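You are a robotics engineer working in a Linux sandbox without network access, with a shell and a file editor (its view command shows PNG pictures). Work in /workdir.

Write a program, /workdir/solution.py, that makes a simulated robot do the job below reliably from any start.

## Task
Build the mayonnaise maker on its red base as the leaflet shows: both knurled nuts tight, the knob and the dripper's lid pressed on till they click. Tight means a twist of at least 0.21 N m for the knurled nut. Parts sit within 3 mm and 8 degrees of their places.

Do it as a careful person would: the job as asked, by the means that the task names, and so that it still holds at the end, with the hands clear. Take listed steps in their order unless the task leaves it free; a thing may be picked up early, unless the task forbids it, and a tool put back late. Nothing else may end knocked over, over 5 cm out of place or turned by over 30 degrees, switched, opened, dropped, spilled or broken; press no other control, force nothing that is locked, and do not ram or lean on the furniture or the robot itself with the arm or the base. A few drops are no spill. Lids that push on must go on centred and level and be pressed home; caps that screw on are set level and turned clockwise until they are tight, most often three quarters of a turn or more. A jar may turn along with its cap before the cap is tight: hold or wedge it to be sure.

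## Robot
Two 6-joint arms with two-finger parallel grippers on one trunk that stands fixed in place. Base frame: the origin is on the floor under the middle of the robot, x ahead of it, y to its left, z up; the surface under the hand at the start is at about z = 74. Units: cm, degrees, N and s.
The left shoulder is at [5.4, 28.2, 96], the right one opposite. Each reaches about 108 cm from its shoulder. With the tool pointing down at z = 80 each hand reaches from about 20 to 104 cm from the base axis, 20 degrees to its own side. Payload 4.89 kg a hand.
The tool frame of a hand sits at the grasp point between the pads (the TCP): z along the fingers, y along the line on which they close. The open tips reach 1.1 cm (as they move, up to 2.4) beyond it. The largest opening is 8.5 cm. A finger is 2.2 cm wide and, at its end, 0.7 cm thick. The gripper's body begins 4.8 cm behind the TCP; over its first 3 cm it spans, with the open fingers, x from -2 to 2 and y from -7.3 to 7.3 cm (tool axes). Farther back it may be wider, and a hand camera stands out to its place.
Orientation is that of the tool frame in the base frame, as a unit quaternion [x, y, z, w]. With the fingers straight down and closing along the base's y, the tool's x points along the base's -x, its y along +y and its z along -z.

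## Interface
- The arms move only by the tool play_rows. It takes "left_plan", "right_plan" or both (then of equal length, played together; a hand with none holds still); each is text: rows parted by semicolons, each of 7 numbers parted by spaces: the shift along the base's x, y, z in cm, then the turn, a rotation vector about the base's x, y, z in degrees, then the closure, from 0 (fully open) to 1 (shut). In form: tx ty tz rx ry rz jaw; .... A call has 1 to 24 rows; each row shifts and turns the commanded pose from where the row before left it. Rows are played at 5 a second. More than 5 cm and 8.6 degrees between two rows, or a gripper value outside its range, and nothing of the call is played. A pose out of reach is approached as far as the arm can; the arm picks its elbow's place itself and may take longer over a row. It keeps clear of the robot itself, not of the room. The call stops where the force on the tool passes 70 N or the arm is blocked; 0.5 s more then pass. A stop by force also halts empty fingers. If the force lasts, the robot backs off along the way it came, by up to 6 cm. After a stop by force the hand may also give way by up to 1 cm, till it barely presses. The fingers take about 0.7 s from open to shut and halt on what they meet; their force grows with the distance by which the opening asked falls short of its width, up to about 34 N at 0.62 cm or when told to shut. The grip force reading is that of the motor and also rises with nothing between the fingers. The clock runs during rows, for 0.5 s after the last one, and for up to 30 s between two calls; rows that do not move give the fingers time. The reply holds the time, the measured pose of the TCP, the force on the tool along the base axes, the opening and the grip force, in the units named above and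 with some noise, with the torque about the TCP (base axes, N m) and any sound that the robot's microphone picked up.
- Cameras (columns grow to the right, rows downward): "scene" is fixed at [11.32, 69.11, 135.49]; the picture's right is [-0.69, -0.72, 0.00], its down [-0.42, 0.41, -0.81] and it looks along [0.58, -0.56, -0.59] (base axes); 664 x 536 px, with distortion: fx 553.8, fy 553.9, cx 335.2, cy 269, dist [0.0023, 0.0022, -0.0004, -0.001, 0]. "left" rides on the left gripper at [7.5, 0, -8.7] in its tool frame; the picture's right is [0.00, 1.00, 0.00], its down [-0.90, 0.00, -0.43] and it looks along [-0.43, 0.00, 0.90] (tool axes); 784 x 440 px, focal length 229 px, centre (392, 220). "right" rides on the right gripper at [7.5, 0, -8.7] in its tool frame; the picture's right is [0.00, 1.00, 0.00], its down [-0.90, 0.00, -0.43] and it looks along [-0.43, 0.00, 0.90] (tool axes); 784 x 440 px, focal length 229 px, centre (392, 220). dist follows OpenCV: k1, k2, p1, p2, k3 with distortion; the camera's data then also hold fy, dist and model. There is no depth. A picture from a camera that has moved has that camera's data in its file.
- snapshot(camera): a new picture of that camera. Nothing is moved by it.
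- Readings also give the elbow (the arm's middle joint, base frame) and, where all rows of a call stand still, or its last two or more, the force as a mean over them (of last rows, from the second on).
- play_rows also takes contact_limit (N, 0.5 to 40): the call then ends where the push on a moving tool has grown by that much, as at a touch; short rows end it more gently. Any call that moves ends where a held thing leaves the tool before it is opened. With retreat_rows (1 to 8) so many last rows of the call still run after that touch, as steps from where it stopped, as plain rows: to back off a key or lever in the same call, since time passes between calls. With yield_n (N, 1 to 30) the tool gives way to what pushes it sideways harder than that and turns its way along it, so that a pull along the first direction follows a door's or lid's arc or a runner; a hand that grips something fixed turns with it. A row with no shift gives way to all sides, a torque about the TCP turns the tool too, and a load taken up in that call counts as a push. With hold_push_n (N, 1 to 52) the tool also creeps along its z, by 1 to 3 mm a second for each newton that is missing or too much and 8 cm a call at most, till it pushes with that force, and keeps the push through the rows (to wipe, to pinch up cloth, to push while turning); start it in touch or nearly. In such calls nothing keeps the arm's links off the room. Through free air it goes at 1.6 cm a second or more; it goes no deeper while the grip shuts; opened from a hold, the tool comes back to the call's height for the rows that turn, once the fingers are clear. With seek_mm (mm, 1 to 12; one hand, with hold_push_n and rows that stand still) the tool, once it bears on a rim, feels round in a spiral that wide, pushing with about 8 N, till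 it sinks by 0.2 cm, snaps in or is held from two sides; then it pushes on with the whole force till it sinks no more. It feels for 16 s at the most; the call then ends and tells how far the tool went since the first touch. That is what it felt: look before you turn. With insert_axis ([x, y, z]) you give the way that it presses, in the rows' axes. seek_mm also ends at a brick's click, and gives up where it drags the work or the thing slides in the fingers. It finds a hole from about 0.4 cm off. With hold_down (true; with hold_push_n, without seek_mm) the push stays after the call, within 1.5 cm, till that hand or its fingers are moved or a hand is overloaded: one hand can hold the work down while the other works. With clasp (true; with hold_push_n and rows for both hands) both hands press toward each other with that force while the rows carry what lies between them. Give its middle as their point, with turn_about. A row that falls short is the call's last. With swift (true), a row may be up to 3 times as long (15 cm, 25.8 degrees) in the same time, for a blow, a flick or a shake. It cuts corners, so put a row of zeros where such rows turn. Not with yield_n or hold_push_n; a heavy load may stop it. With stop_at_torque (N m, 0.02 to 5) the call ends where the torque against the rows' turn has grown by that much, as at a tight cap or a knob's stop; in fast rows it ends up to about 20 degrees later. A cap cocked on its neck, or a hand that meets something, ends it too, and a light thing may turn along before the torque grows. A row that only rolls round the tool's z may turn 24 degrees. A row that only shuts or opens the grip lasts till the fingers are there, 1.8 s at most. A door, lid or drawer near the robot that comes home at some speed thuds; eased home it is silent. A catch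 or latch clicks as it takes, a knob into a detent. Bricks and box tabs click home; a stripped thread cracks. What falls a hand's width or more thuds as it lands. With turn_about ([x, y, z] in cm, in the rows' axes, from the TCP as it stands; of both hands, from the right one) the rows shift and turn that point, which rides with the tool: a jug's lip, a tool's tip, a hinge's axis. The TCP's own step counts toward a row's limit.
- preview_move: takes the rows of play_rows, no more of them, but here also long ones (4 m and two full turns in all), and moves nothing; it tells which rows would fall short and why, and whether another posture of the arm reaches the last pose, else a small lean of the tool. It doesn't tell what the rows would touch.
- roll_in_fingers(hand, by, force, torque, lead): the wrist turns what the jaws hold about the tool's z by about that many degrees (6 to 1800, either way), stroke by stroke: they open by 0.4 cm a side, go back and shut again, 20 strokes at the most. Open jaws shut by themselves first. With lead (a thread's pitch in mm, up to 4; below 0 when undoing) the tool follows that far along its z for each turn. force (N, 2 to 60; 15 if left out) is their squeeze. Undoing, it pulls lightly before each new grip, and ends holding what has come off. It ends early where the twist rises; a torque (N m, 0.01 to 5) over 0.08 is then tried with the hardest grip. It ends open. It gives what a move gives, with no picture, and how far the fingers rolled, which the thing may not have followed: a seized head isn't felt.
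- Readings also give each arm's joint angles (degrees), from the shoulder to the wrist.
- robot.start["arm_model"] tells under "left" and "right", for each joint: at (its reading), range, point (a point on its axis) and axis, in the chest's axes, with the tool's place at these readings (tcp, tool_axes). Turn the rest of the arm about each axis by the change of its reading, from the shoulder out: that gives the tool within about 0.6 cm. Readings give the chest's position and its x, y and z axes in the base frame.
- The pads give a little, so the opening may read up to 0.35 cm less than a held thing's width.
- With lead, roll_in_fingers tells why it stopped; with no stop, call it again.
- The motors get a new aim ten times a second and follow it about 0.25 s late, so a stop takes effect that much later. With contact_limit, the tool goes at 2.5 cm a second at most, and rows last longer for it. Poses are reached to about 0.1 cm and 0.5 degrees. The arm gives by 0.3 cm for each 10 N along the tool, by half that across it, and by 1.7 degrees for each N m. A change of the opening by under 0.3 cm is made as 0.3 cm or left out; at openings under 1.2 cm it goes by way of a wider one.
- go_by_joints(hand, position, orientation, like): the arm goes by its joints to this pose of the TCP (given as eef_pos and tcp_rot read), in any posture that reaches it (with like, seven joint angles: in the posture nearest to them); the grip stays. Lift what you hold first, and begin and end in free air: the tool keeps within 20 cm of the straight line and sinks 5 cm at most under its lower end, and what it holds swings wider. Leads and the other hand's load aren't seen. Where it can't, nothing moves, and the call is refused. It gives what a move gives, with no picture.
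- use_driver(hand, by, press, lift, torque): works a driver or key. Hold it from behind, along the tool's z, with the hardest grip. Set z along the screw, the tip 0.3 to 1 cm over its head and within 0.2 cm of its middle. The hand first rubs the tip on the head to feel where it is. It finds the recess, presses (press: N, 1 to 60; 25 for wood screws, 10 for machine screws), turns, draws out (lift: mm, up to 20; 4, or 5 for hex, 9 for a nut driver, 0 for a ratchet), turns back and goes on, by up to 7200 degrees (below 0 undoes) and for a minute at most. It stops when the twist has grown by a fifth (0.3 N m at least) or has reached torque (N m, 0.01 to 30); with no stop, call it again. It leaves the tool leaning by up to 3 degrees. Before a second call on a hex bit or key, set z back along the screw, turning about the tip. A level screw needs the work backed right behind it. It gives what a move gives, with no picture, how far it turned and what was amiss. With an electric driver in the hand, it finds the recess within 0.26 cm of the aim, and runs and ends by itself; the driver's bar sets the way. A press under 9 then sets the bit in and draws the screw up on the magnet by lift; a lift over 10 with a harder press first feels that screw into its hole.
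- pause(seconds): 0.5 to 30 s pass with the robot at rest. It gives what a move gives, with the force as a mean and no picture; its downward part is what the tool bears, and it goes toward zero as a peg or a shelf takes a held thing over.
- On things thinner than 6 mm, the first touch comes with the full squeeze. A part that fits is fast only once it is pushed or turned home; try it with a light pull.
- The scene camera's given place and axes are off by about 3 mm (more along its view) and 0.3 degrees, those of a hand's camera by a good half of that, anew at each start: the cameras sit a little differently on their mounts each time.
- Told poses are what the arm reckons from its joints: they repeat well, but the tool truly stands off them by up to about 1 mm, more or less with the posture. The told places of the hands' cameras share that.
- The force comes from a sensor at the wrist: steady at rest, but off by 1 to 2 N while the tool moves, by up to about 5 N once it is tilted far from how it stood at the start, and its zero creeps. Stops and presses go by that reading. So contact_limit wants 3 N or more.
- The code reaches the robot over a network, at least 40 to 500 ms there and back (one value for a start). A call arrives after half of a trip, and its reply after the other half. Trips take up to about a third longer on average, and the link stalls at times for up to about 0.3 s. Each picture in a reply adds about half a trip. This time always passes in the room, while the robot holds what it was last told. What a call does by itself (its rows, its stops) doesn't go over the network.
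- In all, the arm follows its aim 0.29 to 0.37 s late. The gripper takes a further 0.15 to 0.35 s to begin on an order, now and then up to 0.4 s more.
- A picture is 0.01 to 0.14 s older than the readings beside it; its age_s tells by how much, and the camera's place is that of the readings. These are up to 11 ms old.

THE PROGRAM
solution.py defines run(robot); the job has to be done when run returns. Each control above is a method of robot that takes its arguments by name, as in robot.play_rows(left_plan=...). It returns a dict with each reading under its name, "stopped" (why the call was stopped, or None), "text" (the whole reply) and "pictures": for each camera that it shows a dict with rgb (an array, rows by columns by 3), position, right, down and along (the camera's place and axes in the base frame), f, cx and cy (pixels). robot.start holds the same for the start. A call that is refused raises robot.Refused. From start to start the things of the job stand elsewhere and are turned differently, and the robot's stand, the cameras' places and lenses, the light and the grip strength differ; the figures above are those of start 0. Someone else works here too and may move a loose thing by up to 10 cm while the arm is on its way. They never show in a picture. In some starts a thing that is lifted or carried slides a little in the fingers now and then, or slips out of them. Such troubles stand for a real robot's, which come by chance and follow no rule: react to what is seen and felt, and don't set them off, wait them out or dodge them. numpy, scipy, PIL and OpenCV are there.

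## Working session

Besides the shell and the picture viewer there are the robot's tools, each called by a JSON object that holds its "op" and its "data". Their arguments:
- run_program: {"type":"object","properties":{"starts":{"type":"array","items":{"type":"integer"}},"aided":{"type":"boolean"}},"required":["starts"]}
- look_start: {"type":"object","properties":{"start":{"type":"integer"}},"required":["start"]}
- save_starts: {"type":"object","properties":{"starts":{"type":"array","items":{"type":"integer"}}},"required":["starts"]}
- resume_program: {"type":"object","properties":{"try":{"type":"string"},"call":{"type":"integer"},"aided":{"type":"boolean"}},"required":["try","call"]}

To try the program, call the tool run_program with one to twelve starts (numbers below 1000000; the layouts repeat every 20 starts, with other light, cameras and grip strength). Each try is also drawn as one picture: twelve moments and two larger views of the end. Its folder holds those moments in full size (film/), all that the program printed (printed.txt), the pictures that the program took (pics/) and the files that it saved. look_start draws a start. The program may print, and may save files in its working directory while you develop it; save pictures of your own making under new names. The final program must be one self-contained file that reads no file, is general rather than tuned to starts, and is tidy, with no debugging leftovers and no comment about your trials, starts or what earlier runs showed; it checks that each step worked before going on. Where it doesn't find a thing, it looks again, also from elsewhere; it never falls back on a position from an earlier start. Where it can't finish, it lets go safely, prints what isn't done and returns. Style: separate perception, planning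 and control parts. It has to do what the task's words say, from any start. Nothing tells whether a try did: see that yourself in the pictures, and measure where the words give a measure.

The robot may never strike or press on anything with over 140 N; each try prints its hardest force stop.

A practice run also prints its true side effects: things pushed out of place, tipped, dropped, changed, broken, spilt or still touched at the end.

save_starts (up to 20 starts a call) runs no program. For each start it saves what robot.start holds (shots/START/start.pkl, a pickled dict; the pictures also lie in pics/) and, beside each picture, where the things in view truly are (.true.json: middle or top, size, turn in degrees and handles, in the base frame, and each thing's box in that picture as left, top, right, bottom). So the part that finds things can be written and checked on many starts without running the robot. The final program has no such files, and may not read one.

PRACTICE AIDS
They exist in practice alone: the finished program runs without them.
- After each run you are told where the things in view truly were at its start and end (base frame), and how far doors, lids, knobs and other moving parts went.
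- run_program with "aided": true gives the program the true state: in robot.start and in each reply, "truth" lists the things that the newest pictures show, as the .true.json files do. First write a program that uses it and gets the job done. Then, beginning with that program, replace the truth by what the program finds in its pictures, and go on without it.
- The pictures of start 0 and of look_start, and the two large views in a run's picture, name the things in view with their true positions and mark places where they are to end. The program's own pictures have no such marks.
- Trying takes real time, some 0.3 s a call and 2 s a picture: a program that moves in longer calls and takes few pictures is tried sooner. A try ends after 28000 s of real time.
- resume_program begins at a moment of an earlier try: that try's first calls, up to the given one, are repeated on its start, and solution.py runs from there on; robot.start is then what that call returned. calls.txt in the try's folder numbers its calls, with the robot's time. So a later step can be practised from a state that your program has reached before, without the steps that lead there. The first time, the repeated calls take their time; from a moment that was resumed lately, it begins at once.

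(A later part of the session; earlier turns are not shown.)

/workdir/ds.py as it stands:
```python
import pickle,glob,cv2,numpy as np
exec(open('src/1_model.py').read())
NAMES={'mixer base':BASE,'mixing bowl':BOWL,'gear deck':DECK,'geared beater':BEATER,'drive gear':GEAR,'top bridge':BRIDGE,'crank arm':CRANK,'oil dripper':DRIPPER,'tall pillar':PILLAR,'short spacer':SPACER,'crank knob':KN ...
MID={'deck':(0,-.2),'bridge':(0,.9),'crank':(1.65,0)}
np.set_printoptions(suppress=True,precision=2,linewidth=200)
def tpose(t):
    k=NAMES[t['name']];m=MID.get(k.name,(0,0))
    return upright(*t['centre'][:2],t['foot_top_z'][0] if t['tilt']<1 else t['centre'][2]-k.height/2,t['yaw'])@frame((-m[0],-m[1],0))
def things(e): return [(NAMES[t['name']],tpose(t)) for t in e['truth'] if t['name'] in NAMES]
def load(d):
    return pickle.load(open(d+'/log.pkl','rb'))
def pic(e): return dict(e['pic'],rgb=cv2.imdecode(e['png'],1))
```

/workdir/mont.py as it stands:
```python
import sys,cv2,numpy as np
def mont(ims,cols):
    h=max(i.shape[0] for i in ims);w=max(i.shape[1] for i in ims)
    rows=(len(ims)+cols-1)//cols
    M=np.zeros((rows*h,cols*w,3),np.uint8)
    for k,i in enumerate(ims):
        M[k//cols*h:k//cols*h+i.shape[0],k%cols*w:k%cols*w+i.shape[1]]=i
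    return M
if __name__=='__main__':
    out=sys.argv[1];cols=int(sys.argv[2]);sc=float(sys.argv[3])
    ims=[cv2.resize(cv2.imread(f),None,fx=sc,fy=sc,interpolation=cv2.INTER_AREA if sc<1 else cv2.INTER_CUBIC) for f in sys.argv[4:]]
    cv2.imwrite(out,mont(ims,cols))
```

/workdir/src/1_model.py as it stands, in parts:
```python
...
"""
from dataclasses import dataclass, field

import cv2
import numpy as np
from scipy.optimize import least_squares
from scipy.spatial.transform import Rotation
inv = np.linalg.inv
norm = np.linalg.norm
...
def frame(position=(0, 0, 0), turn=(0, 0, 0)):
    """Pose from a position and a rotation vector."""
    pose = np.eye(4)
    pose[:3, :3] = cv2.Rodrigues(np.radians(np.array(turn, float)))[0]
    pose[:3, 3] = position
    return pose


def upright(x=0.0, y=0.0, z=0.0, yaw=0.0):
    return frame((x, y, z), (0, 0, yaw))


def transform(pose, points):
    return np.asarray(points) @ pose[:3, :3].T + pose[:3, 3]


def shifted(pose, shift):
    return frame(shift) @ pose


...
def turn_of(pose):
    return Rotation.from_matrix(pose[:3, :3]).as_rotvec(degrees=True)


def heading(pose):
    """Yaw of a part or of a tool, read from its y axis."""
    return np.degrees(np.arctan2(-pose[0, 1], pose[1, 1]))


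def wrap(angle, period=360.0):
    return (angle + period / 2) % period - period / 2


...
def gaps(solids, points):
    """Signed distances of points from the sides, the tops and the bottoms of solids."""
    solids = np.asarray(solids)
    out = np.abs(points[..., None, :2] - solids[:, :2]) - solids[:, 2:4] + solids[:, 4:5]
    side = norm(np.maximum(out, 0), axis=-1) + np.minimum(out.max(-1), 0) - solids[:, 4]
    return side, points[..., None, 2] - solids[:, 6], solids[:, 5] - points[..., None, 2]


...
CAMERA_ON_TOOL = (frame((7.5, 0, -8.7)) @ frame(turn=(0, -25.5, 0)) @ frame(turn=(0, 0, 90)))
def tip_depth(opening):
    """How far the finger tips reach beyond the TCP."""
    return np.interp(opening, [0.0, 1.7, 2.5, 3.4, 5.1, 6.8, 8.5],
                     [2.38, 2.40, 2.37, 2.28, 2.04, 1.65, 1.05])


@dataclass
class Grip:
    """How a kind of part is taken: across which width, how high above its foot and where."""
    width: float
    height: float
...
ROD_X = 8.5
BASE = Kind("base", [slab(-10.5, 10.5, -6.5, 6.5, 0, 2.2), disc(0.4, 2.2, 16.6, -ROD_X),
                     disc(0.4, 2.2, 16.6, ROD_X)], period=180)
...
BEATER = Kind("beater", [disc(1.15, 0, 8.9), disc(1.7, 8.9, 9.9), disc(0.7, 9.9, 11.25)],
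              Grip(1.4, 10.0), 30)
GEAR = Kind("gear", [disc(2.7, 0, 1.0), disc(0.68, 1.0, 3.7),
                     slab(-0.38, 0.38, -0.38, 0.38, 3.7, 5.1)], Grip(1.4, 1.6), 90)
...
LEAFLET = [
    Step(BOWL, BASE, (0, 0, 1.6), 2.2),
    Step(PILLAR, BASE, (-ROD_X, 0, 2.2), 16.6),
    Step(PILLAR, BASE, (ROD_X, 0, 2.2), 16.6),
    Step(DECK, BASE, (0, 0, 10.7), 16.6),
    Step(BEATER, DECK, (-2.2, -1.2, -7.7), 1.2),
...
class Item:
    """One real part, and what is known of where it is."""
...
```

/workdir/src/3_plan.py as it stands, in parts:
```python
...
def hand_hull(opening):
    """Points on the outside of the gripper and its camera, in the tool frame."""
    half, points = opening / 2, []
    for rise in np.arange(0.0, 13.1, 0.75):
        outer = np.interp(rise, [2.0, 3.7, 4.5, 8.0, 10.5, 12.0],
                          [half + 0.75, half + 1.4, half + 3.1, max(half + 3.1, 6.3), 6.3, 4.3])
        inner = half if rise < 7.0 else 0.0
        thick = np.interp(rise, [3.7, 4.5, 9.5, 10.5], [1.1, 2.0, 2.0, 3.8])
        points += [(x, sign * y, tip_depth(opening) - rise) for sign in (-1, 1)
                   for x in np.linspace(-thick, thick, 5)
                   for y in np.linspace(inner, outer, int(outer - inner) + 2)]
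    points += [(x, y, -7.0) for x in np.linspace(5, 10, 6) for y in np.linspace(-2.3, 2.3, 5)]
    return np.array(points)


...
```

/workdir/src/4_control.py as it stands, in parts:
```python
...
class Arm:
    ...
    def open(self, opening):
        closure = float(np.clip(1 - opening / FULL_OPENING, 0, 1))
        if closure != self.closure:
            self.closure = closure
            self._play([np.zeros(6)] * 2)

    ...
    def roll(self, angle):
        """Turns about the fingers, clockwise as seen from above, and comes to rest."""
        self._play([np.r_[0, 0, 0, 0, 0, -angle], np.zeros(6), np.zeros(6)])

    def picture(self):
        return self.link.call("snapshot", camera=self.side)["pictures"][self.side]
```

View /workdir/v/a.png

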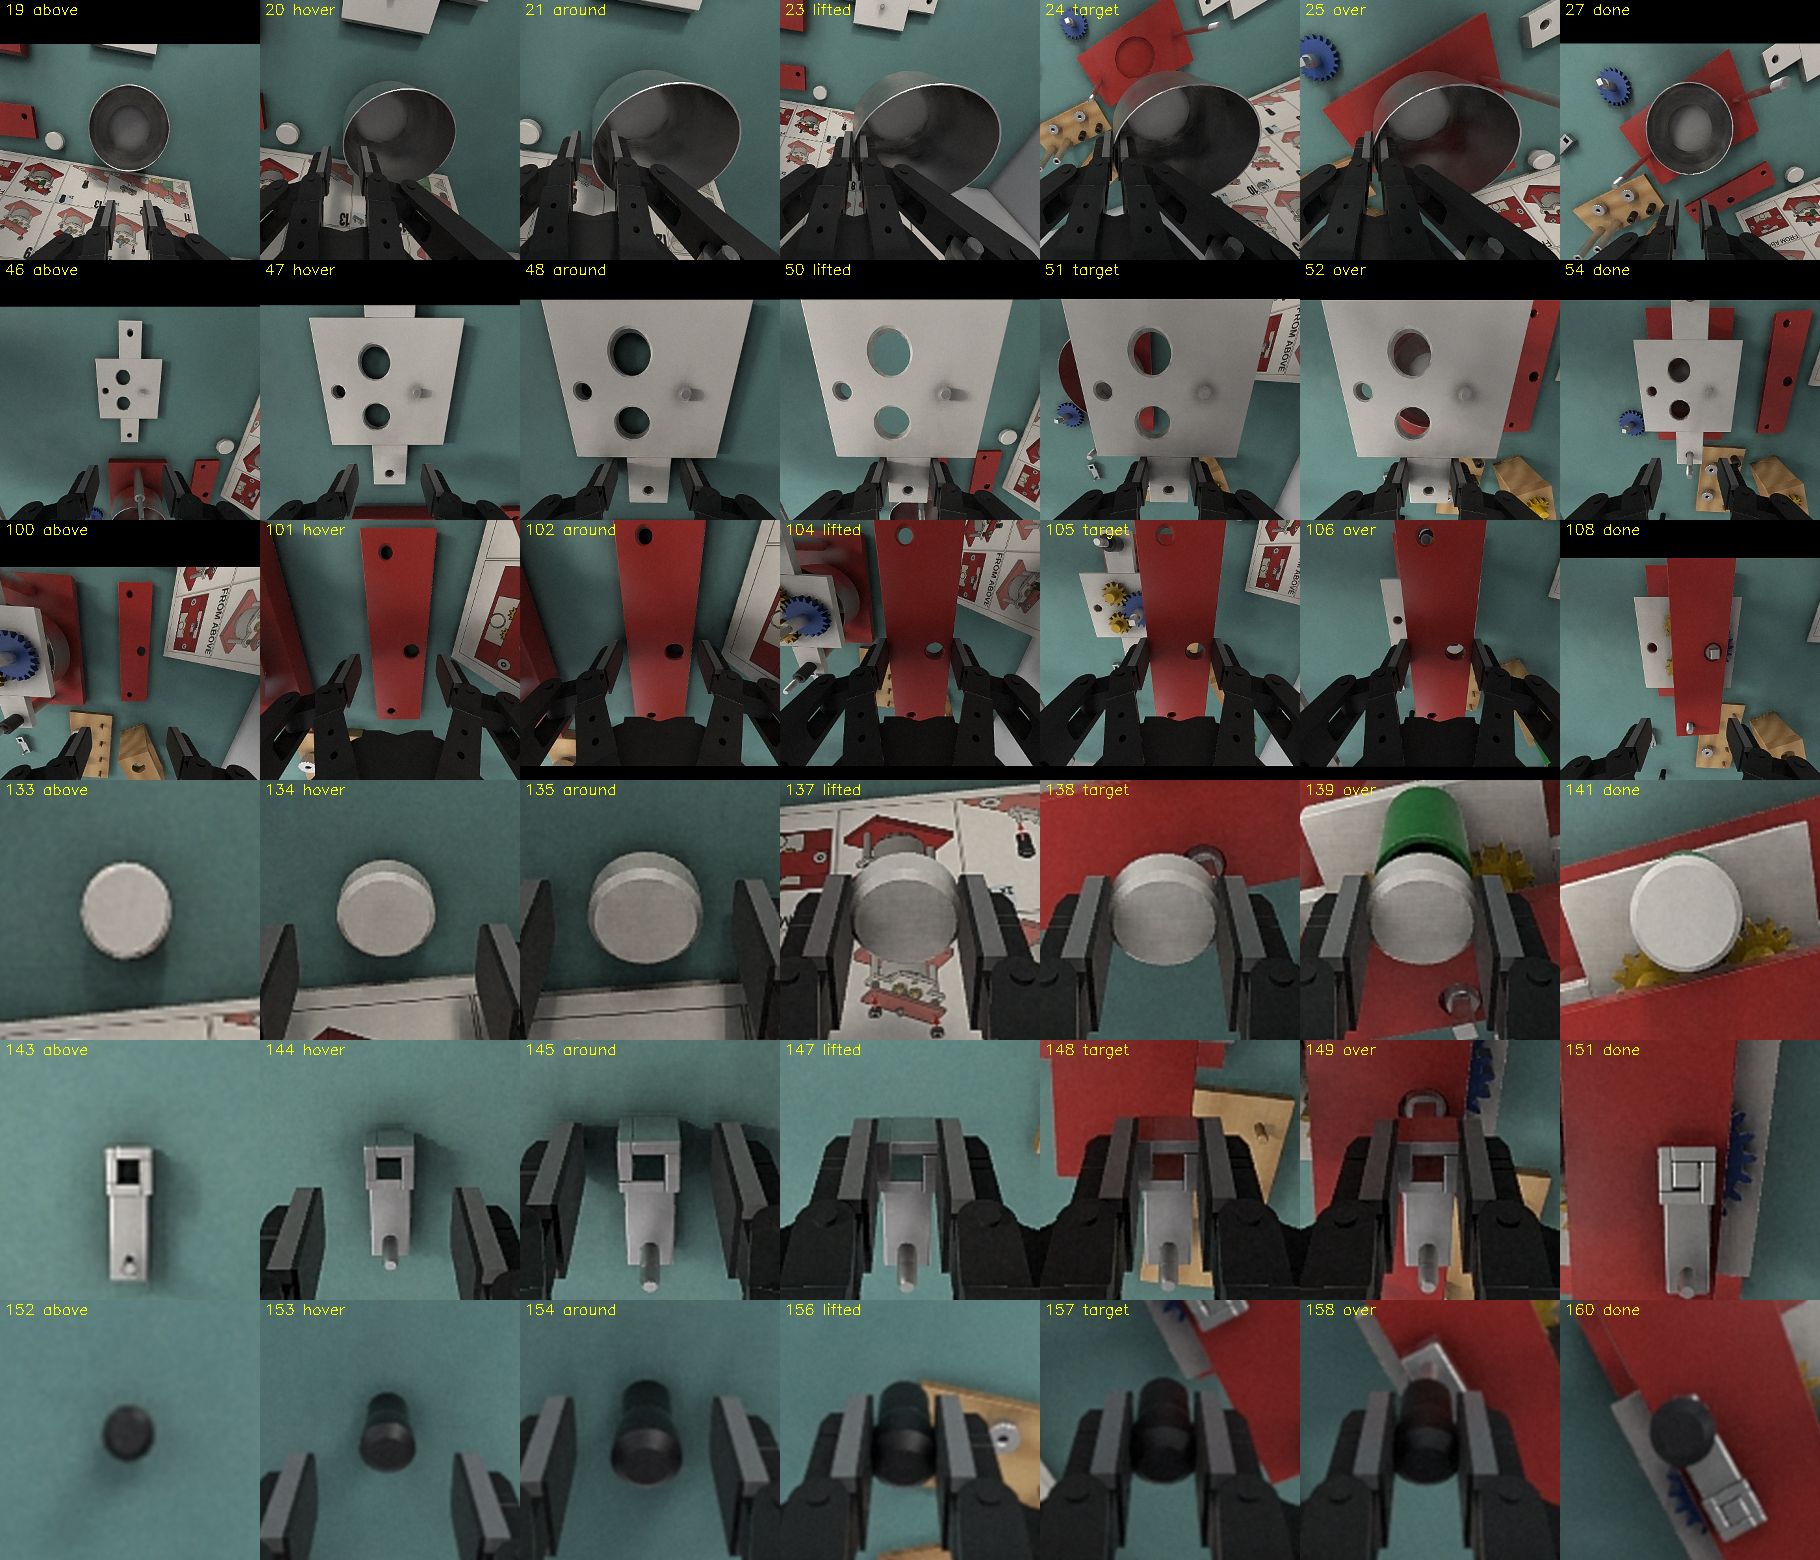

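```bash
cd /workdir && cat > src/2_vision.py <<'E'

# ======================================================================================
# Perception: what the parts look like
# ======================================================================================

@dataclass(frozen=True)
class Colour:
    """A colour as log red/green, log blue/green and log brightness against the table's."""
    middle: tuple
    spread: tuple
    contrast: tuple = None      # the mix of channels that drops at its edges, if one always does

    def likeness(self, rgb):
        red, green, blue = np.moveaxis(np.log(np.maximum(rgb, 0) + 0.05), -1, 0)
        shade = (red - green, blue - green, np.log(np.maximum(rgb.mean(-1), 0) + 0.05))
        distance = sum(((value - middle) / spread) ** 2
                       for value, middle, spread in zip(shade, self.middle, self.spread))
        return 1 / (1 + distance ** 3)


TABLE_TINT = np.array([0.74, 1.0, 0.98])
RED = Colour((1.0, 0.0, -0.3), (0.65, 0.5, 2.0), (1.0, -1.0, 0.0))
BLUE = Colour((-0.4, 0.6, -0.3), (0.55, 0.4, 2.0), (0.0, -1.0, 1.0))
YELLOW = Colour((0.2, -1.4, 0.0), (0.45, 0.85, 2.0), (0.25, 0.75, -1.0))
GREEN = Colour((-0.75, -0.7, -0.8), (0.6, 0.48, 2.5), (-0.5, 1.0, -0.5))
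WOOD = Colour((0.22, -0.34, 0.1), (0.22, 0.22, 1.5))
WHITE = Colour((0.0, 0.0, 0.6), (0.18, 0.2, 0.85))
STEEL = Colour((0.0, 0.0, 0.4), (0.18, 0.2, 1.1))
DULL = Colour((0.0, 0.0, -0.7), (0.2, 0.25, 1.0))
BLACK = Colour((0.0, 0.0, -1.4), (0.6, 0.6, 0.95), (-0.4, -0.4, -0.4))


def circle(radius, x=0.0, y=0.0):
    angles = np.linspace(0, 2 * np.pi, int(np.clip(radius * 36, 20, 120)), endpoint=False)
    return np.c_[x + radius * np.cos(angles), y + radius * np.sin(angles)]


def polygon(corners, spacing):
    corners = np.array(corners, float)
    return np.vstack([np.linspace(start, end, int(norm(end - start) / spacing) + 1, endpoint=False)
                      for start, end in zip(corners, np.roll(corners, -1, 0))])


def rectangle(x0, x1, y0, y1, spacing):
    return polygon([(x0, y0), (x1, y0), (x1, y1), (x0, y1)], spacing)


def cog(teeth, root, tip, phase):
    flanks = ((root, -0.3), (tip, -0.11), (tip, 0.11), (root, 0.3))
    return polygon([transform(upright(yaw=phase + (tooth + share) * 360 / teeth), (radius, 0, 0))[:2]
                    for tooth in range(teeth) for radius, share in flanks], 0.3)


@dataclass
class Rim:
    """A level edge of a part: around a top face, around a hole in it, or around a foot."""
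    role: str
    loop: np.ndarray            # counter-clockwise
    z: float
    colour: Colour

    def __post_init__(self):
        ahead = np.roll(self.loop, -1, 0) - self.loop
        self.points = np.c_[self.loop + ahead / 2, np.full(len(ahead), self.z)]
        self.along = np.c_[ahead / norm(ahead, axis=1, keepdims=True), np.zeros(len(ahead))]
        self.along *= -1 if self.role == "hole" else 1
        self.outward = np.cross(self.along, (0, 0, 1))

    def shows(self, eye):
        """Where it stands out for an eye in the part's frame; creases do on mirroring metal only."""
        facing = ((eye - self.points) * self.outward).sum(1) > 0
        if self.role == "foot":
            return facing
        return ~facing | (self.colour in (STEEL, DULL))


def walls(loop, z0, z1, colour):
    return [Rim("top", loop, z1, colour), Rim("foot", loop, z0, colour)]


def bore(loop, z0, z1, colour):
    return [Rim("hole", loop, z1, colour)]


DECK_OUTLINE = [(-5, -5.8), (5, -5.8), (5, -1.8), (10, -1.8), (10, 1.8), (5, 1.8), (5, 5.4),
                (-5, 5.4), (-5, 1.8), (-10, 1.8), (-10, -1.8), (-5, -1.8)]
DECK_HOLES = [(1.22, -2.2, -1.2), (1.22, 2.2, -1.2), (0.5, 0, -4.4), (0.47, -ROD_X, 0), (0.47, ROD_X, 0)]
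BRIDGE_HOLES = [(0.72, 0, 2.2), (0.47, -ROD_X, 0), (0.47, ROD_X, 0)]

# The first rim of a kind bounds the face by which it is searched for.
RIMS = {
    "base": walls(rectangle(-10.5, 10.5, -6.5, 6.5, 0.4), 0.2, 2.0, RED),
    "bowl": [Rim("top", circle(5.5), 8.2, DULL)],
    "pillar": [Rim("top", circle(0.9), 8.4, STEEL), Rim("hole", circle(0.45), 8.35, STEEL)],
    "deck": walls(polygon(DECK_OUTLINE, 0.4), 0.05, 1.15, WHITE)
    + [Rim("hole", circle(*hole), 1.15, WHITE) for hole in DECK_HOLES],
    "beater": walls(cog(12, 1.2, 1.7, 0), 8.9, 9.9, YELLOW) + [Rim("top", circle(0.7), 11.15, YELLOW)],
    "gear": walls(cog(20, 2.2, 2.7, 4), 0.0, 1.0, BLUE)
    + [Rim("top", rectangle(-0.38, 0.38, -0.38, 0.38, 0.1), 5.05, STEEL)],
    "spacer": walls(circle(0.9), 0.1, 2.4, BLACK),
    "bridge": walls(rectangle(-10, 10, -1.8, 3.6, 0.4), 0.05, 0.95, RED)
    + [Rim("hole", circle(*hole), 0.95, RED) for hole in BRIDGE_HOLES],
    "nut": [Rim("top", circle(1.38), 1.55, STEEL), Rim("hole", circle(0.43), 1.55, STEEL)],
    "dripper": walls(circle(1.6), 2.1, 6.5, GREEN),
    "lid": walls(circle(1.6), 0.9, 1.75, WHITE),
    "crank": [Rim("top", polygon([(-0.85, -0.85), (0.85, -0.85), (0.85, -0.7), (4.15, -0.7), (4.15, 0.7),
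                                  (0.85, 0.7), (0.85, 0.85), (-0.85, 0.85)], 0.15), 1.05, STEEL),
              Rim("hole", rectangle(-0.44, 0.44, -0.44, 0.44, 0.15), 1.15, STEEL),
              Rim("top", circle(0.25, 3.4), 2.35, STEEL)],
    "knob": [Rim("top", circle(0.95), 2.95, BLACK), Rim("foot", circle(0.8), 0.1, BLACK)],
}


# ======================================================================================
# Perception: pictures and measurements
# ======================================================================================

@dataclass
class Camera:
    """A hand camera: how it sits on the tool, and the colour that the table has in it."""
    mount: np.ndarray = field(default_factory=CAMERA_ON_TOOL.copy)
    table: np.ndarray = None


@lru_cache(maxsize=64)
def hand_depths(opening, focal, centre, shape):
    """For each pixel, the depth at which the robot's own hand blocks the view."""
    columns, rows = np.meshgrid(np.arange(0, shape[1], 2), np.arange(0, shape[0], 2))
    rays = np.dstack([(columns - centre[0]) / focal, (rows - centre[1]) / focal, np.ones(rows.shape)])
    depths = np.full(rows.shape, np.inf, np.float32)
    for depth in np.arange(15.0, 2.0, -0.2):
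        x, y, z = np.moveaxis(transform(CAMERA_ON_TOOL, rays * depth), -1, 0)
        rise = tip_depth(opening) - z
        inner, outer, thick = hand_section(opening, rise)
        depths[(rise > 0) & (np.abs(x) < thick) & (np.abs(y) > inner) & (np.abs(y) < outer)] = depth
    return cv2.resize(cv2.erode(depths, np.ones((3, 3))), shape[::-1], interpolation=cv2.INTER_NEAREST)


class View:
    """One picture of a hand camera, balanced so that grey things are grey."""

    def __init__(self, camera, picture, tcp, opening):
        self.camera = camera
        self.focal = float(picture["f"])
        self.centre = (picture["cx"] - 0.5, picture["cy"] - 0.5)
        axes = np.array([picture["right"], picture["down"], picture["along"]], float).T
        turn = Rotation.from_matrix(axes @ CAMERA_ON_TOOL[:3, :3].T)
        self.tool = frame(tcp, turn.as_rotvec(degrees=True))
        rgb = cv2.GaussianBlur(np.asarray(picture["rgb"], np.float32), (0, 0), 0.6)
        if camera.table is None:
            camera.table = np.median(rgb[:len(rgb) // 2].reshape(-1, 3), axis=0)
        self.rgb = rgb * (TABLE_TINT / camera.table).astype(np.float32)
        self.hand = hand_depths(round(opening, 1), self.focal, self.centre, rgb.shape[:2])

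    @property
    def pose(self):
        return self.tool @ self.camera.mount

    def project(self, points, mount=None):
        local = transform(inv(self.pose if mount is None else self.tool @ mount), points)
        return local[..., :2] / np.maximum(local[..., 2:], 0.1) * self.focal + self.centre

    def sees(self, points):
        """Which points are in the picture and not behind the hand."""
        pixels = np.round(self.project(points)).astype(int)
        inner = np.clip(pixels, 4, np.array(self.hand.shape[::-1]) - 5)
        depth = transform(inv(self.pose), points)[..., 2]
        return (pixels == inner).all(-1) & (depth > 2) & (depth < self.hand[inner[..., 1], inner[..., 0]])

    def sample(self, pixels):
        return cv2.remap(self.rgb, pixels.astype(np.float32), None, cv2.INTER_LINEAR,
                         borderMode=cv2.BORDER_REPLICATE)


def covered(points, eye, item):
    """Which points an item hides from an eye."""
    points, eye = transform(inv(item.pose), points), transform(inv(item.pose), eye)
    hidden = np.zeros(len(points), bool)
    for solid in item.kind.solids:
        heights = np.linspace(np.clip(points[:, 2] + 0.25, solid[5], None), solid[6], 24).T
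        shares = (heights - points[:, 2:]) / (eye[2] - points[:, 2:])
        beside = gaps([solid], points[:, None] + shares[..., None] * (eye - points)[:, None])[0]
        hidden |= (beside.min((1, 2)) < -0.02) & (points[:, 2] + 0.25 < solid[6])
    return hidden


class Trace:
    """The edges that one picture shows along the rims of a part at a supposed pose."""
    STEP = 0.5

    def __init__(self, view, kind, pose, reach, blockers=()):
        self.view = view
        rims, eye = RIMS[kind.name], view.pose[:3, 3]
        points = np.vstack([rim.points for rim in rims])
        places = transform(pose, points)
        keep = np.concatenate([rim.shows(transform(inv(pose), eye)) for rim in rims]) & view.sees(places)
        for item in blockers:
            keep[keep] = ~covered(places[keep], eye, item)
        self.rim = np.repeat(np.arange(len(rims)), [len(rim.points) for rim in rims])[keep]
        self.points, self.pixels = points[keep], view.project(places[keep])
        ahead = self.points + 0.01 * np.vstack([rim.along for rim in rims])[keep]
        along = view.project(transform(pose, ahead)) - self.pixels
        self.normals = along[:, ::-1] * [-1, 1] / norm(along, axis=1, keepdims=True)
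        self.offsets = np.arange(-np.ceil(reach), np.ceil(reach) + 0.1, self.STEP)
        self.slope = np.zeros((len(self.points), len(self.offsets)))
        self.strength = self.slope.copy()
        for index in np.unique(self.rim):
            self._scan(self.rim == index, rims[index].colour)

    def _scan(self, chosen, colour):
        offsets = np.arange(self.offsets[0] - 2, self.offsets[-1] + 2.1, self.STEP)
        rgb = self.view.sample(self.pixels[chosen, None] + offsets[:, None] * self.normals[chosen, None])
        drop = rgb[:, 2:-6] - rgb[:, 6:-2]
        slope = norm(drop, axis=-1) * 0.6 if colour.contrast is None else np.maximum(drop @ colour.contrast, 0)
        contrast = slope / (rgb[:, 4:-4].mean(-1) + 0.3)
        self.slope[chosen] = slope
        self.strength[chosen] = contrast ** 2 / (contrast ** 2 + 0.06 ** 2) * colour.likeness(rgb[:, :-8])

    def crests(self):
        """The strength of the edges at their steepest, and nothing elsewhere."""
        steepest = self.slope >= maximum_filter1d(self.slope, 5, axis=1)
        steepest[:, [0, -1]] = False
        return self.strength * steepest

    def votes(self, poses):
        """How well the edges agree with each of some poses close to the supposed one."""
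        places = np.einsum("kij,nj->kni", poses[:, :3, :3], self.points) + poses[:, None, :3, 3]
        moved = ((self.view.project(places) - self.pixels) * self.normals).sum(-1)
        index = np.clip(np.round((moved - self.offsets[0]) / self.STEP).astype(int), 0, len(self.offsets) - 1)
        near = gaussian_filter1d(self.crests(), 1.5, axis=1, mode="constant")
        return near[np.arange(len(self.points)), index].sum(1)

    def match(self):
        """Picks for each point the likeliest edge, to a fraction of a pixel."""
        crests, rows = self.crests(), np.arange(len(self.points))
        best = np.argmax(crests * np.sqrt(self.slope) * np.exp(-(self.offsets / self.offsets[-1]) ** 2), axis=1)
        best = np.clip(best, 1, len(self.offsets) - 2)
        before, top, after = (self.slope[rows, best + step] for step in (-1, 0, 1))
        fine = np.clip((before - after) / (2 * np.minimum(before - 2 * top + after, -1e-9)), -1, 1)
        self.found = self.pixels + (self.offsets[best] + self.STEP * fine)[:, None] * self.normals
        self.weight = crests[rows, best]
        return self

    def misses(self, pose, mount=None):
        """How far outside the rims the matched edges lie, in pixels."""
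        return ((self.found - self.view.project(transform(pose, self.points), mount)) * self.normals).sum(1)


@dataclass
class Fit:
    pose: np.ndarray
    support: float              # the share of the visible rims that edges bear out
    count: int                  # the number of visible points


EDGE_NOISE = 0.5


def best_guess(kind, guesses, views, slack):
    """Of some poses, each free to shift sideways by the slack, the one that the edges vote for."""
    shifts = np.linspace(-slack, slack, 2 * int(slack / 0.07) + 1)
    nearby = np.array([frame((x, y, 0)) for x in shifts for y in shifts])
    best, most = guesses[0], 0.0
    for guess in guesses:
        poses, votes, count = nearby @ guess, np.zeros(len(nearby)), 20
        for view in views:
            distance = max(view.pose[2, 3] - guess[2, 3] - RIMS[kind.name][0].z, 6.0)
            trace = Trace(view, kind, guess, 1.8 * slack * view.focal / distance + 3)
            votes, count = votes + trace.votes(poses), count + len(trace.points)
        if votes.max() / count > most:
            best, most = poses[votes.argmax()], votes.max() / count
    return best


def fit(kind, guess, views, spread, blockers=(), prior=None):
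    """Moves a pose onto the edges in some views, within spreads of its shifts and its turns."""
    prior, spread = guess if prior is None else prior, np.array(spread, float)
    pose, state = guess, np.zeros(7)
    for reach in (3, 2, 2):
        traces = [Trace(view, kind, pose, reach, [Item(kind, pose), *blockers]).match() for view in views]
        weight = np.concatenate([trace.weight for trace in traces])

        def misses(state):
            return np.concatenate([trace.misses(prior @ frame(*(state[:6] * spread).reshape(2, 3)))
                                   for trace in traces]) - 0.25 * state[6]

        def costs(state):
            scaled = misses(state) / EDGE_NOISE
            return np.r_[np.sign(scaled) * np.sqrt(weight * np.log1p(scaled ** 2)), state]

        change = inv(prior) @ pose
        state[:6] = np.r_[change[:3, 3], turn_of(change)] / spread
        state = least_squares(costs, state, method="lm", max_nfev=80).x
        pose = prior @ frame(*(state[:6] * spread).reshape(2, 3))
    result = Fit(pose, (weight * (np.abs(misses(state)) < 0.8)).sum() / max(len(weight), 12), len(weight))
    result.traces, result.swell = traces, 0.25 * state[6]
    return result


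def calibrate(camera, base, views):
    """Finds how a camera sits on its tool, and with it the base, from views of the base."""
    spread = np.array([0.15, 0.15, 0.15, 0.2, 0.2, 0.2, 1.0, 1.0, 0.1, 2.0, 0.3])

    def poses(state):
        values = state * spread
        return frame(values[:3]) @ CAMERA_ON_TOOL @ frame(turn=values[3:6]), base @ upright(*values[6:10])

    state = np.zeros(len(spread))
    for reach in (6, 3, 2):
        camera.mount, pose = poses(state)
        traces = [Trace(view, BASE, pose, reach, [Item(BASE, pose)]).match() for view in views]
        weight = np.concatenate([trace.weight for trace in traces])

        def misses(state):
            mount, pose = poses(state)
            return np.concatenate([trace.misses(pose, mount) for trace in traces]) - state[10] * spread[10]

        def costs(state):
            scaled = misses(state) / EDGE_NOISE
            return np.r_[np.sign(scaled) * np.sqrt(weight * np.log1p(scaled ** 2)), state]

        state = least_squares(costs, state, method="lm").x
    camera.mount, pose = poses(state)
    result = Fit(pose, (weight * (np.abs(misses(state)) < 0.8)).sum() / max(len(weight), 12), len(weight))
    result.state = state * spread
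    result.rms = 1.48 * np.median(np.abs(misses(state)))
    return result
E
python3 - <<'E'
import re
s=open('/workdir/src/1_model.py').read()
s=s.replace("from dataclasses import dataclass, field\n","from dataclasses import dataclass, field\nfrom functools import lru_cache\n")
s=s.replace("from scipy.optimize","from scipy.ndimage import gaussian_filter1d, maximum_filter1d\nfrom scipy.optimize")
s=s.replace('''

@dataclass
class Grip:''','''

def hand_section(opening, rise):
    """The gripper at a height above its tips: its inner and outer half width, and its half thickness."""
    half = opening / 2
    outer = np.interp(rise, [2.0, 3.7, 4.5, 8.0, 10.5, 12.0],
                      [half + 0.75, half + 1.4, half + 3.1, max(half + 3.1, 6.3), 6.3, 4.3])
    return np.where(rise < 7.0, half, -0.01), outer, np.interp(rise, [3.7, 4.5, 9.5, 10.5], [1.1, 2.0, 2.0, 3.8])


@dataclass
class Grip:''')
open('/workdir/src/1_model.py','w').write(s)
s=open('/workdir/src/3_plan.py').read()
s=s.replace('''    half, points = opening / 2, []
    for rise in np.arange(0.0, 13.1, 0.75):
        outer = np.interp(rise, [2.0, 3.7, 4.5, 8.0, 10.5, 12.0],
                          [half + 0.75, half + 1.4, half + 3.1, max(half + 3.1, 6.3), 6.3, 4.3])
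        inner = half if rise < 7.0 else 0.0
        thick = np.interp(rise, [3.7, 4.5, 9.5, 10.5], [1.1, 2.0, 2.0, 3.8])
''','''    points = []
    for rise in np.arange(0.0, 13.1, 0.75):
        inner, outer, thick = hand_section(opening, rise)
''')
open('/workdir/src/3_plan.py','w').write(s)
E
cat >> ds.py <<'E'

exec(open('src/2_vision.py').read())
def views(L):
    cams={s:Camera() for s in('left','right')}
    for e in L: e['view']=None
    def V(e):
        return View(cams[e['side']],pic(e),e['pose'][:3,3],e['opening'])
    return cams,V
def prep(d,verbose=False):
    L=load(d);cams,V=views(L);b=[q for k,q in things(L[0]) if k is BASE][0]
    for s in cams:
        V([e for e in L if e['side']==s][0])
        f=calibrate(cams[s],b,[V(e) for e in L if e['side']==s and e['tag']=='cal'])
        if verbose: print(d[-2:],s[0],f.state,'%.2f %.2f'%(f.rms,f.support))
    return L,cams,V
E
cat > t_cal.py <<'E'
from ds import *
import time
for d in sorted(glob.glob('runs/013_*')):
    t=time.time();L,cams,V=prep(d,True)
print(time.time()-t)
from mont import mont
L,cams,V=prep('runs/013_start23');ims=[]
for i in (0,22,31,47,104,137):
    v=V(L[i]);im=pic(L[i])['rgb'][...,::-1].copy();m=np.isfinite(v.hand).astype(np.uint8)
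    im=np.clip(im*1.8,0,255).astype(np.uint8);im[cv2.morphologyEx(m,cv2.MORPH_GRADIENT,np.ones((2,2)))>0]=(0,255,255);ims.append(im[200:])
cv2.imwrite('v/a.png',mont(ims,2))
E
rm -f v/a.png; python3 t_cal.py
```

```text
21 l [ 0.01 -0.09 -0.17 -0.18  0.07 -0.12 -0.04 -0.05  0.09  0.37  0.26] 0.17 0.98
21 r [-0.14 -0.14  0.2   0.04 -0.01 -0.   -0.06 -0.03  0.07  0.4   0.26] 0.15 0.98
22 l [-0.1  -0.03  0.04 -0.19 -0.33  0.06 -0.06  0.03  0.16  0.29  0.17] 0.17 0.98
22 r [ 0.12 -0.05 -0.06 -0.16 -0.16  0.03 -0.04 -0.05 -0.01  0.19  0.33] 0.16 0.98
23 l [ 0.14  0.02 -0.33 -0.07  0.    0.13  0.04 -0.04  0.07  0.07  0.16] 0.15 0.98
23 r [ 0.1   0.11 -0.09 -0.24 -0.17 -0.04 -0.11  0.01  0.09 -0.02  0.3 ] 0.19 0.98
24 l [ 0.04  0.14  0.02  0.21 -0.28  0.48  0.03 -0.03  0.14 -0.57  0.31] 0.16 0.98
24 r [-0.07  0.29  0.11 -0.1   0.2  -0.18  0.   -0.15  0.06 -0.18  0.27] 0.16 0.98
25 l [-0.03  0.12  0.18 -0.26 -0.15  0.03 -0.03 -0.02  0.11  0.09  0.39] 0.15 0.98
25 r [-0.15  0.07  0.09 -0.22 -0.01 -0.16 -0.03 -0.04  0.07  0.21  0.48] 0.14 0.98
26 l [ 0.08  0.05 -0.38  0.11 -0.13  0.1   0.02 -0.05  0.16 -0.01  0.29] 0.17 0.98
26 r [ 0.11 -0.1  -0.24  0.02 -0.07 -0.22  0.11 -0.01  0.12  0.27  0.22] 0.18 0.98
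27 l [-0.1  -0.03 -0.2  -0.07  0.16 -0.1   0.07  0.05  0.09  0.59  0.52] 0.19 0.98
27 r [-0.03 -0.04 -0.22 -0.16  0.04  0.18 -0.01 -0.07  0.17  0.55  0.23] 0.15 0.98
28 l [ 0.03 -0.05  0.16  0.14  0.04 -0.05  0.07  0.01  0.04 -0.46  0.42] 0.19 0.98
28 r [-0.07 -0.14  0.21 -0.    0.16 -0.09  0.   -0.01 -0.02 -0.53  0.35] 0.17 0.98
29 l [-0.05  0.03  0.16 -0.01  0.06 -0.02  0.04 -0.03  0.11  0.25  0.22] 0.15 0.98
29 r [ 0.15  0.   -0.2  -0.26  0.05  0.12  0.05 -0.03  0.09  0.15  0.4 ] 0.13 0.98
30 l [-0.13 -0.12 -0.12  0.13  0.03  0.05  0.09  0.02  0.07  0.08  0.39] 0.16 0.98
30 r [-0.36 -0.29  0.15 -0.14  0.05 -0.02  0.07  0.1   0.23  0.06  0.34] 0.15 0.98
31 l [ 0.    0.25  0.16  0.19 -0.16  0.02 -0.01  0.03  0.1  -0.18  0.29] 0.17 0.97
31 r [-0.11  0.17 -0.08 -0.14 -0.04  0.12 -0.07 -0.04  0.22 -0.02  0.33] 0.18 0.97
32 l [ 0.12 -0.02 -0.12  0.04 -0.08 -0.06  0.06  0.    0.15 -0.19  0.02] 0.10 0.99
32 r [ 0.11  0.09 -0.24  0.09  0.13  0.1   0.    0.05  0.05 -0.11  0.4 ] 0.17 0.97
0.40423583984375
```

View /workdir/v/a.png

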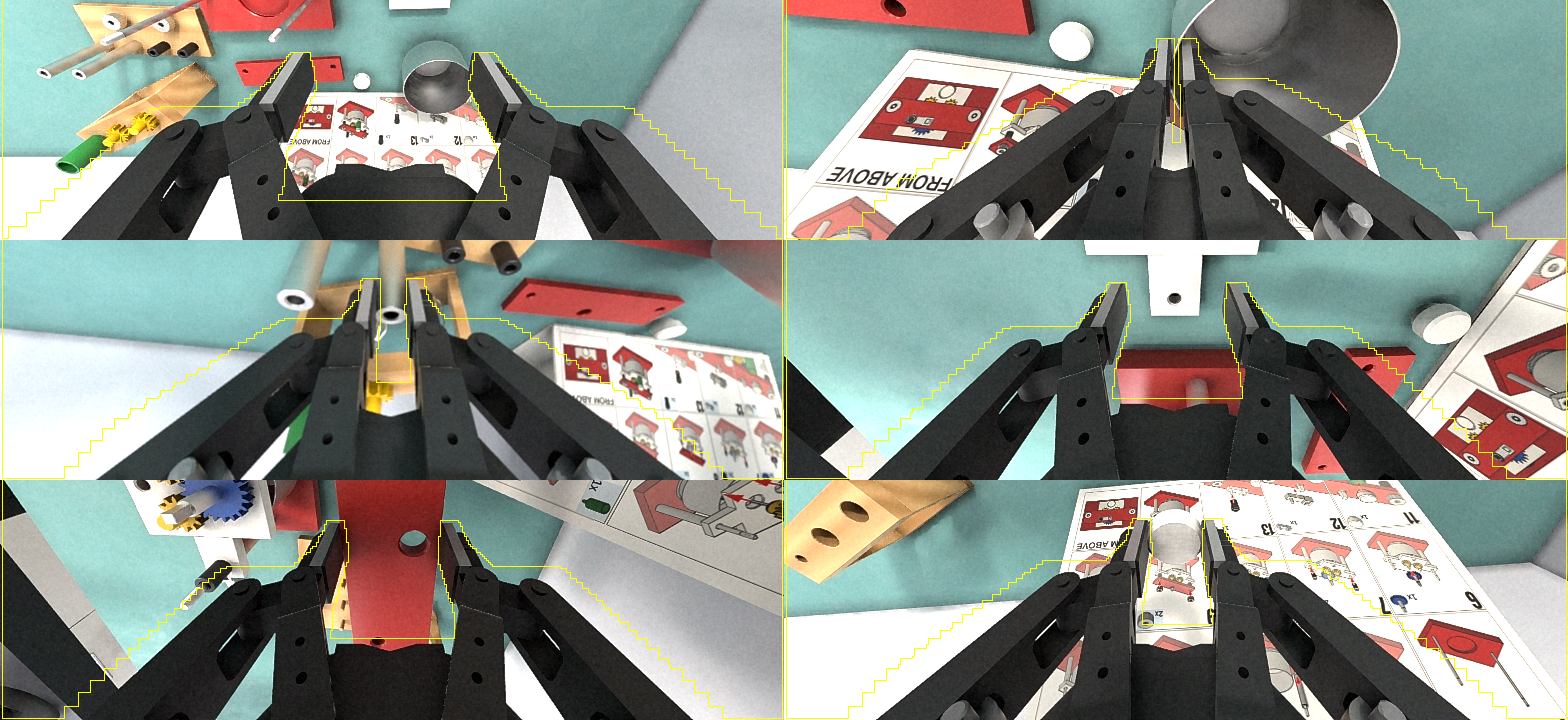

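```bash
cd /workdir && sed -i 's/np.where(rise < 7.0, half, -0.01)/np.where(rise < tip_depth(opening) + 4.7, half, -0.01)/' src/1_model.py && sed -i 's/6.5, 0.4), 0.2, 2.0, RED/6.5, 0.4), 0.1, 2.1, RED/' src/2_vision.py && cat > t_fit.py <<'E'
from ds import *
import collections,sys,time
R=collections.defaultdict(list);RR=collections.defaultdict(list);rng=np.random.default_rng(0)
def truth(e,k,at=None):
    c=[q for kk,q in things(e) if kk is k];at=e['pose'][:3,3] if at is None else at
    return min(c,key=lambda q:norm(q[:3,3]-at)) if c else None
if __name__=='__main__':
  for d in sorted(glob.glob('runs/013_*')):
    L,cams,V=prep(d)
    for i,e in enumerate(L):
        if e['tag']!='gripped': continue
        k=LEAFLET[e['step']].kind;E=L[i-3:i];q=truth(E[-1],k)
        if q is None or truth(E[0],k) is None or norm(truth(E[0],k,q[:3,3])-q)>.2: continue
        vs=[V(x) for x in E];t=time.time()
        g=shifted(q,np.r_[rng.uniform(-.3,.3,2),0])@upright(yaw=rng.uniform(-3,3))
        yaws=np.arange(0,k.period,3) if k in(GEAR,BEATER) else (-4,-2,0,2,4) if k.period else (0,)
        g=best_guess(k,[g@upright(yaw=y) for y in yaws],vs[:2],.45)
        f=fit(k,g,vs,(.3,.3,.15,.01,.01,3 if k.period else .01))
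        er=np.r_[f.pose[:3,3]-q[:3,3],wrap(heading(f.pose)-heading(q),k.period) if k.period else 0]
        R[k.name].append(np.r_[er,f.support,f.swell,time.time()-t])
        if norm(er[:2])>.2 or abs(er[3])>2.5 or f.support<.45: print(d[-2:],i,k.name,er,f.support)
        for tr in f.traces:
            m=tr.misses(f.pose);dist=norm(transform(f.pose,tr.points)-tr.view.pose[:3,3],axis=1)/228.7
            for j in np.unique(tr.rim):
                s=tr.rim==j;ok=s&(tr.weight>.4)&(abs(m)<1.5)
                if ok.any(): RR[k.name,j].append((np.median(m[ok]),np.median((m*dist)[ok]),np.std(m[ok]),ok.sum()/s.sum()))
  for k,v in R.items():
    v=np.array(v);print('%-8s'%k,len(v),'mean',v.mean(0),'sd',v.std(0)[:5])
    for (kk,j),w in RR.items():
        if kk==k: print('      rim',j,RIMS[k][j].role,np.mean(w,0).round(3))
E
python3 t_fit.py
```

```text
22 69 beater [-0.09 -0.04  0.    0.9 ] 0.378230511877822
22 78 gear [ 0.04 -0.02  0.05 -3.7 ] 0.796069999708535
23 76 gear [ 0.12  0.12 -0.1  -4.44] 0.6933830585542368
25 78 gear [-0.07 -0.01  0.   -3.6 ] 0.6446461917182431
29 80 gear [ 0.05 -0.02 -0.02 -3.7 ] 0.7979329722060798
29 107 bridge [ 0.08 -0.04  0.    1.01] 0.42526654331946623
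30 33 pillar [ 0.   -0.02 -0.01  0.  ] 0.40793102075799537
30 42 pillar [-0.03 -0.07 -0.    0.  ] 0.29590433633575836
32 88 gear [-0.05 -0.03  0.   -4.73] 0.7794908132860945
bowl     12 mean [ 0.   -0.01  0.04  0.    0.84 -0.46  0.04] sd [0.05 0.03 0.04 0.   0.12]
      rim 0 top [-0.55 -0.04  0.4   0.95]
pillar   23 mean [-0.03  0.    0.07  0.    0.66  0.1   0.04] sd [0.06 0.05 0.05 0.   0.15]
      rim 0 top [0.09 0.01 0.57 0.83]
      rim 1 hole [0.06 0.   0.43 0.85]
deck     8 mean [-0.01  0.01  0.03 -0.27  0.75  0.04  0.12] sd [0.04 0.05 0.03 0.56 0.16]
      rim 0 top [0.22 0.02 0.43 0.87]
      rim 2 hole [-0.22 -0.01  0.27  0.89]
      rim 3 hole [-0.27 -0.02  0.29  0.94]
      rim 4 hole [-0.55 -0.04  0.3   0.76]
      rim 5 hole [0.05 0.01 0.48 0.92]
      rim 6 hole [-0.02  0.    0.39  0.92]
beater   10 mean [ 0.01  0.02  0.02  0.51  0.6  -0.09  0.1 ] sd [0.07 0.04 0.04 0.52 0.09]
      rim 0 top [-0.21 -0.01  0.54  0.8 ]
      rim 1 foot [-0.35 -0.02  0.33  0.9 ]
      rim 2 top [-0.24 -0.02  0.45  0.9 ]
gear     5 mean [ 0.02  0.01 -0.01 -4.04  0.74  0.09  0.37] sd [0.07 0.06 0.05 0.46 0.06]
      rim 0 top [0.01 0.   0.41 0.96]
      rim 2 top [0.3  0.02 0.52 0.89]
      rim 1 foot [-0.43 -0.03  0.31  0.97]
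spacer   10 mean [ 0.02 -0.03  0.    0.    0.83 -0.06  0.03] sd [0.06 0.04 0.02 0.   0.08]
      rim 0 top [-0.06 -0.01  0.32  0.96]
      rim 1 foot [-0.13 -0.02  0.31  0.98]
bridge   2 mean [ 0.   -0.   -0.02  0.32  0.67 -0.02  0.1 ] sd [0.08 0.03 0.02 0.69 0.24]
      rim 0 top [0.1  0.01 0.58 0.87]
      rim 2 hole [-0.47 -0.04  0.34  0.88]
      rim 3 hole [0.12 0.02 0.49 0.83]
      rim 4 hole [0.25 0.03 0.6  0.95]
nut      2 mean [-0.02 -0.05  0.    0.    0.83 -0.03  0.03] sd [0.01 0.   0.   0.   0.02]
      rim 0 top [-0.03 -0.01  0.49  0.97]
      rim 1 hole [0.1  0.01 0.42 1.  ]
dripper  2 mean [-0.01  0.02  0.12  0.    0.78 -0.37  0.05] sd [0.02 0.01 0.01 0.   0.02]
      rim 0 top [-0.4  -0.02  0.31  0.97]
      rim 1 foot [-0.38 -0.03  0.18  0.95]
lid      2 mean [-0.04 -0.    0.01  0.    0.84 -0.08  0.03] sd [0.07 0.02 0.01 0.   0.02]
      rim 0 top [-0.11 -0.01  0.43  0.92]
      rim 1 foot [0.09 0.   0.22 0.97]
crank    2 mean [-0.02 -0.06  0.07  0.32  0.7   0.09  0.09] sd [0.04 0.07 0.07 0.05 0.06]
      rim 0 top [0.38 0.03 0.45 0.85]
      rim 1 hole [0.04 0.   0.4  0.89]
      rim 2 top [-0.05  0.    0.66  0.87]
knob     1 mean [ 0.08  0.15 -0.1   0.    0.88 -0.2   0.04] sd [0. 0. 0. 0. 0.]
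      rim 0 top [-0.2  -0.02  0.3   0.9 ]
      rim 1 foot [-0.23 -0.02  0.19  1.  ]
```

```bash
cd /workdir && sed -i 's/cog(20, 2.2, 2.7, 4)/cog(20, 2.2, 2.7)/; s/cog(12, 1.2, 1.7, 0)/cog(12, 1.2, 1.7)/; s/def cog(teeth, root, tip, phase)/def cog(teeth, root, tip)/; s/yaw=phase + (tooth/yaw=(tooth/' src/2_vision.py && cat >> ds.py <<'E'
def overlay(tr,pose,S=360,txt=''):
    v=tr.view;px=v.project(transform(pose,tr.points))
    if len(px)==0: return np.zeros((S,S,3),np.uint8)
    c=(px.min(0)+px.max(0))/2;h=max((px.max(0)-px.min(0)).max()/2*1.25,18);s=S/2/h
    M=np.array([[s,0,S/2-c[0]*s],[0,s,S/2-c[1]*s]]);im=cv2.warpAffine(np.clip(v.rgb[...,::-1]*100,0,255).astype(np.uint8),M,(S,S),flags=cv2.INTER_CUBIC)
    for p,q,w in zip(px,tr.found,tr.weight):
        a=((p-c)*s+S/2);b=((q-c)*s+S/2)
        cv2.circle(im,tuple((a*8).astype(int)),8,(255,0,255),-1,cv2.LINE_AA,3)
        if w>.1: cv2.circle(im,tuple((b*8).astype(int)),10,(0,255,0) if w>.5 else (0,200,255),-1,cv2.LINE_AA,3)
    cv2.putText(im,txt,(4,14),0,.5,(0,255,255),1);return im
E
cat > t_dbg.py <<'E'
from t_fit import *
from mont import mont
ims=[]
for a in sys.argv[1:]:
    d,i=a.split(':');i=int(i);L,cams,V=prep('runs/013_start'+d);e=L[i];k=LEAFLET[e['step']].kind;E=L[i-3:i];q=truth(E[-1],k)
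    f=fit(k,q,[V(x) for x in E],(.3,.3,.15,.01,.01,3 if k.period else .01));print(a,f.support,cams[e['side']].table)
    ims+=[overlay(t,f.pose,300,a) for t in f.traces]
cv2.imwrite('v/a.png',mont(ims,6))
E
rm -f v/a.png; python3 t_dbg.py 30:42 29:107 22:69 25:78 30:22 23:146
```

```text
30:42 0.20782883759391935 [ 97.52 126.37 118.86]
29:107 0.9438932003082108 [71.41 92.29 90.41]
22:69 0.42678658770163425 [77.61 99.02 95.12]
25:78 0.6249419848739002 [ 74.68  99.21 104.36]
30:22 0.6710544719067651 [ 88.09 111.48 104.2 ]
23:146 0.7088593180264229 [ 84.82 109.57 106.6 ]
```

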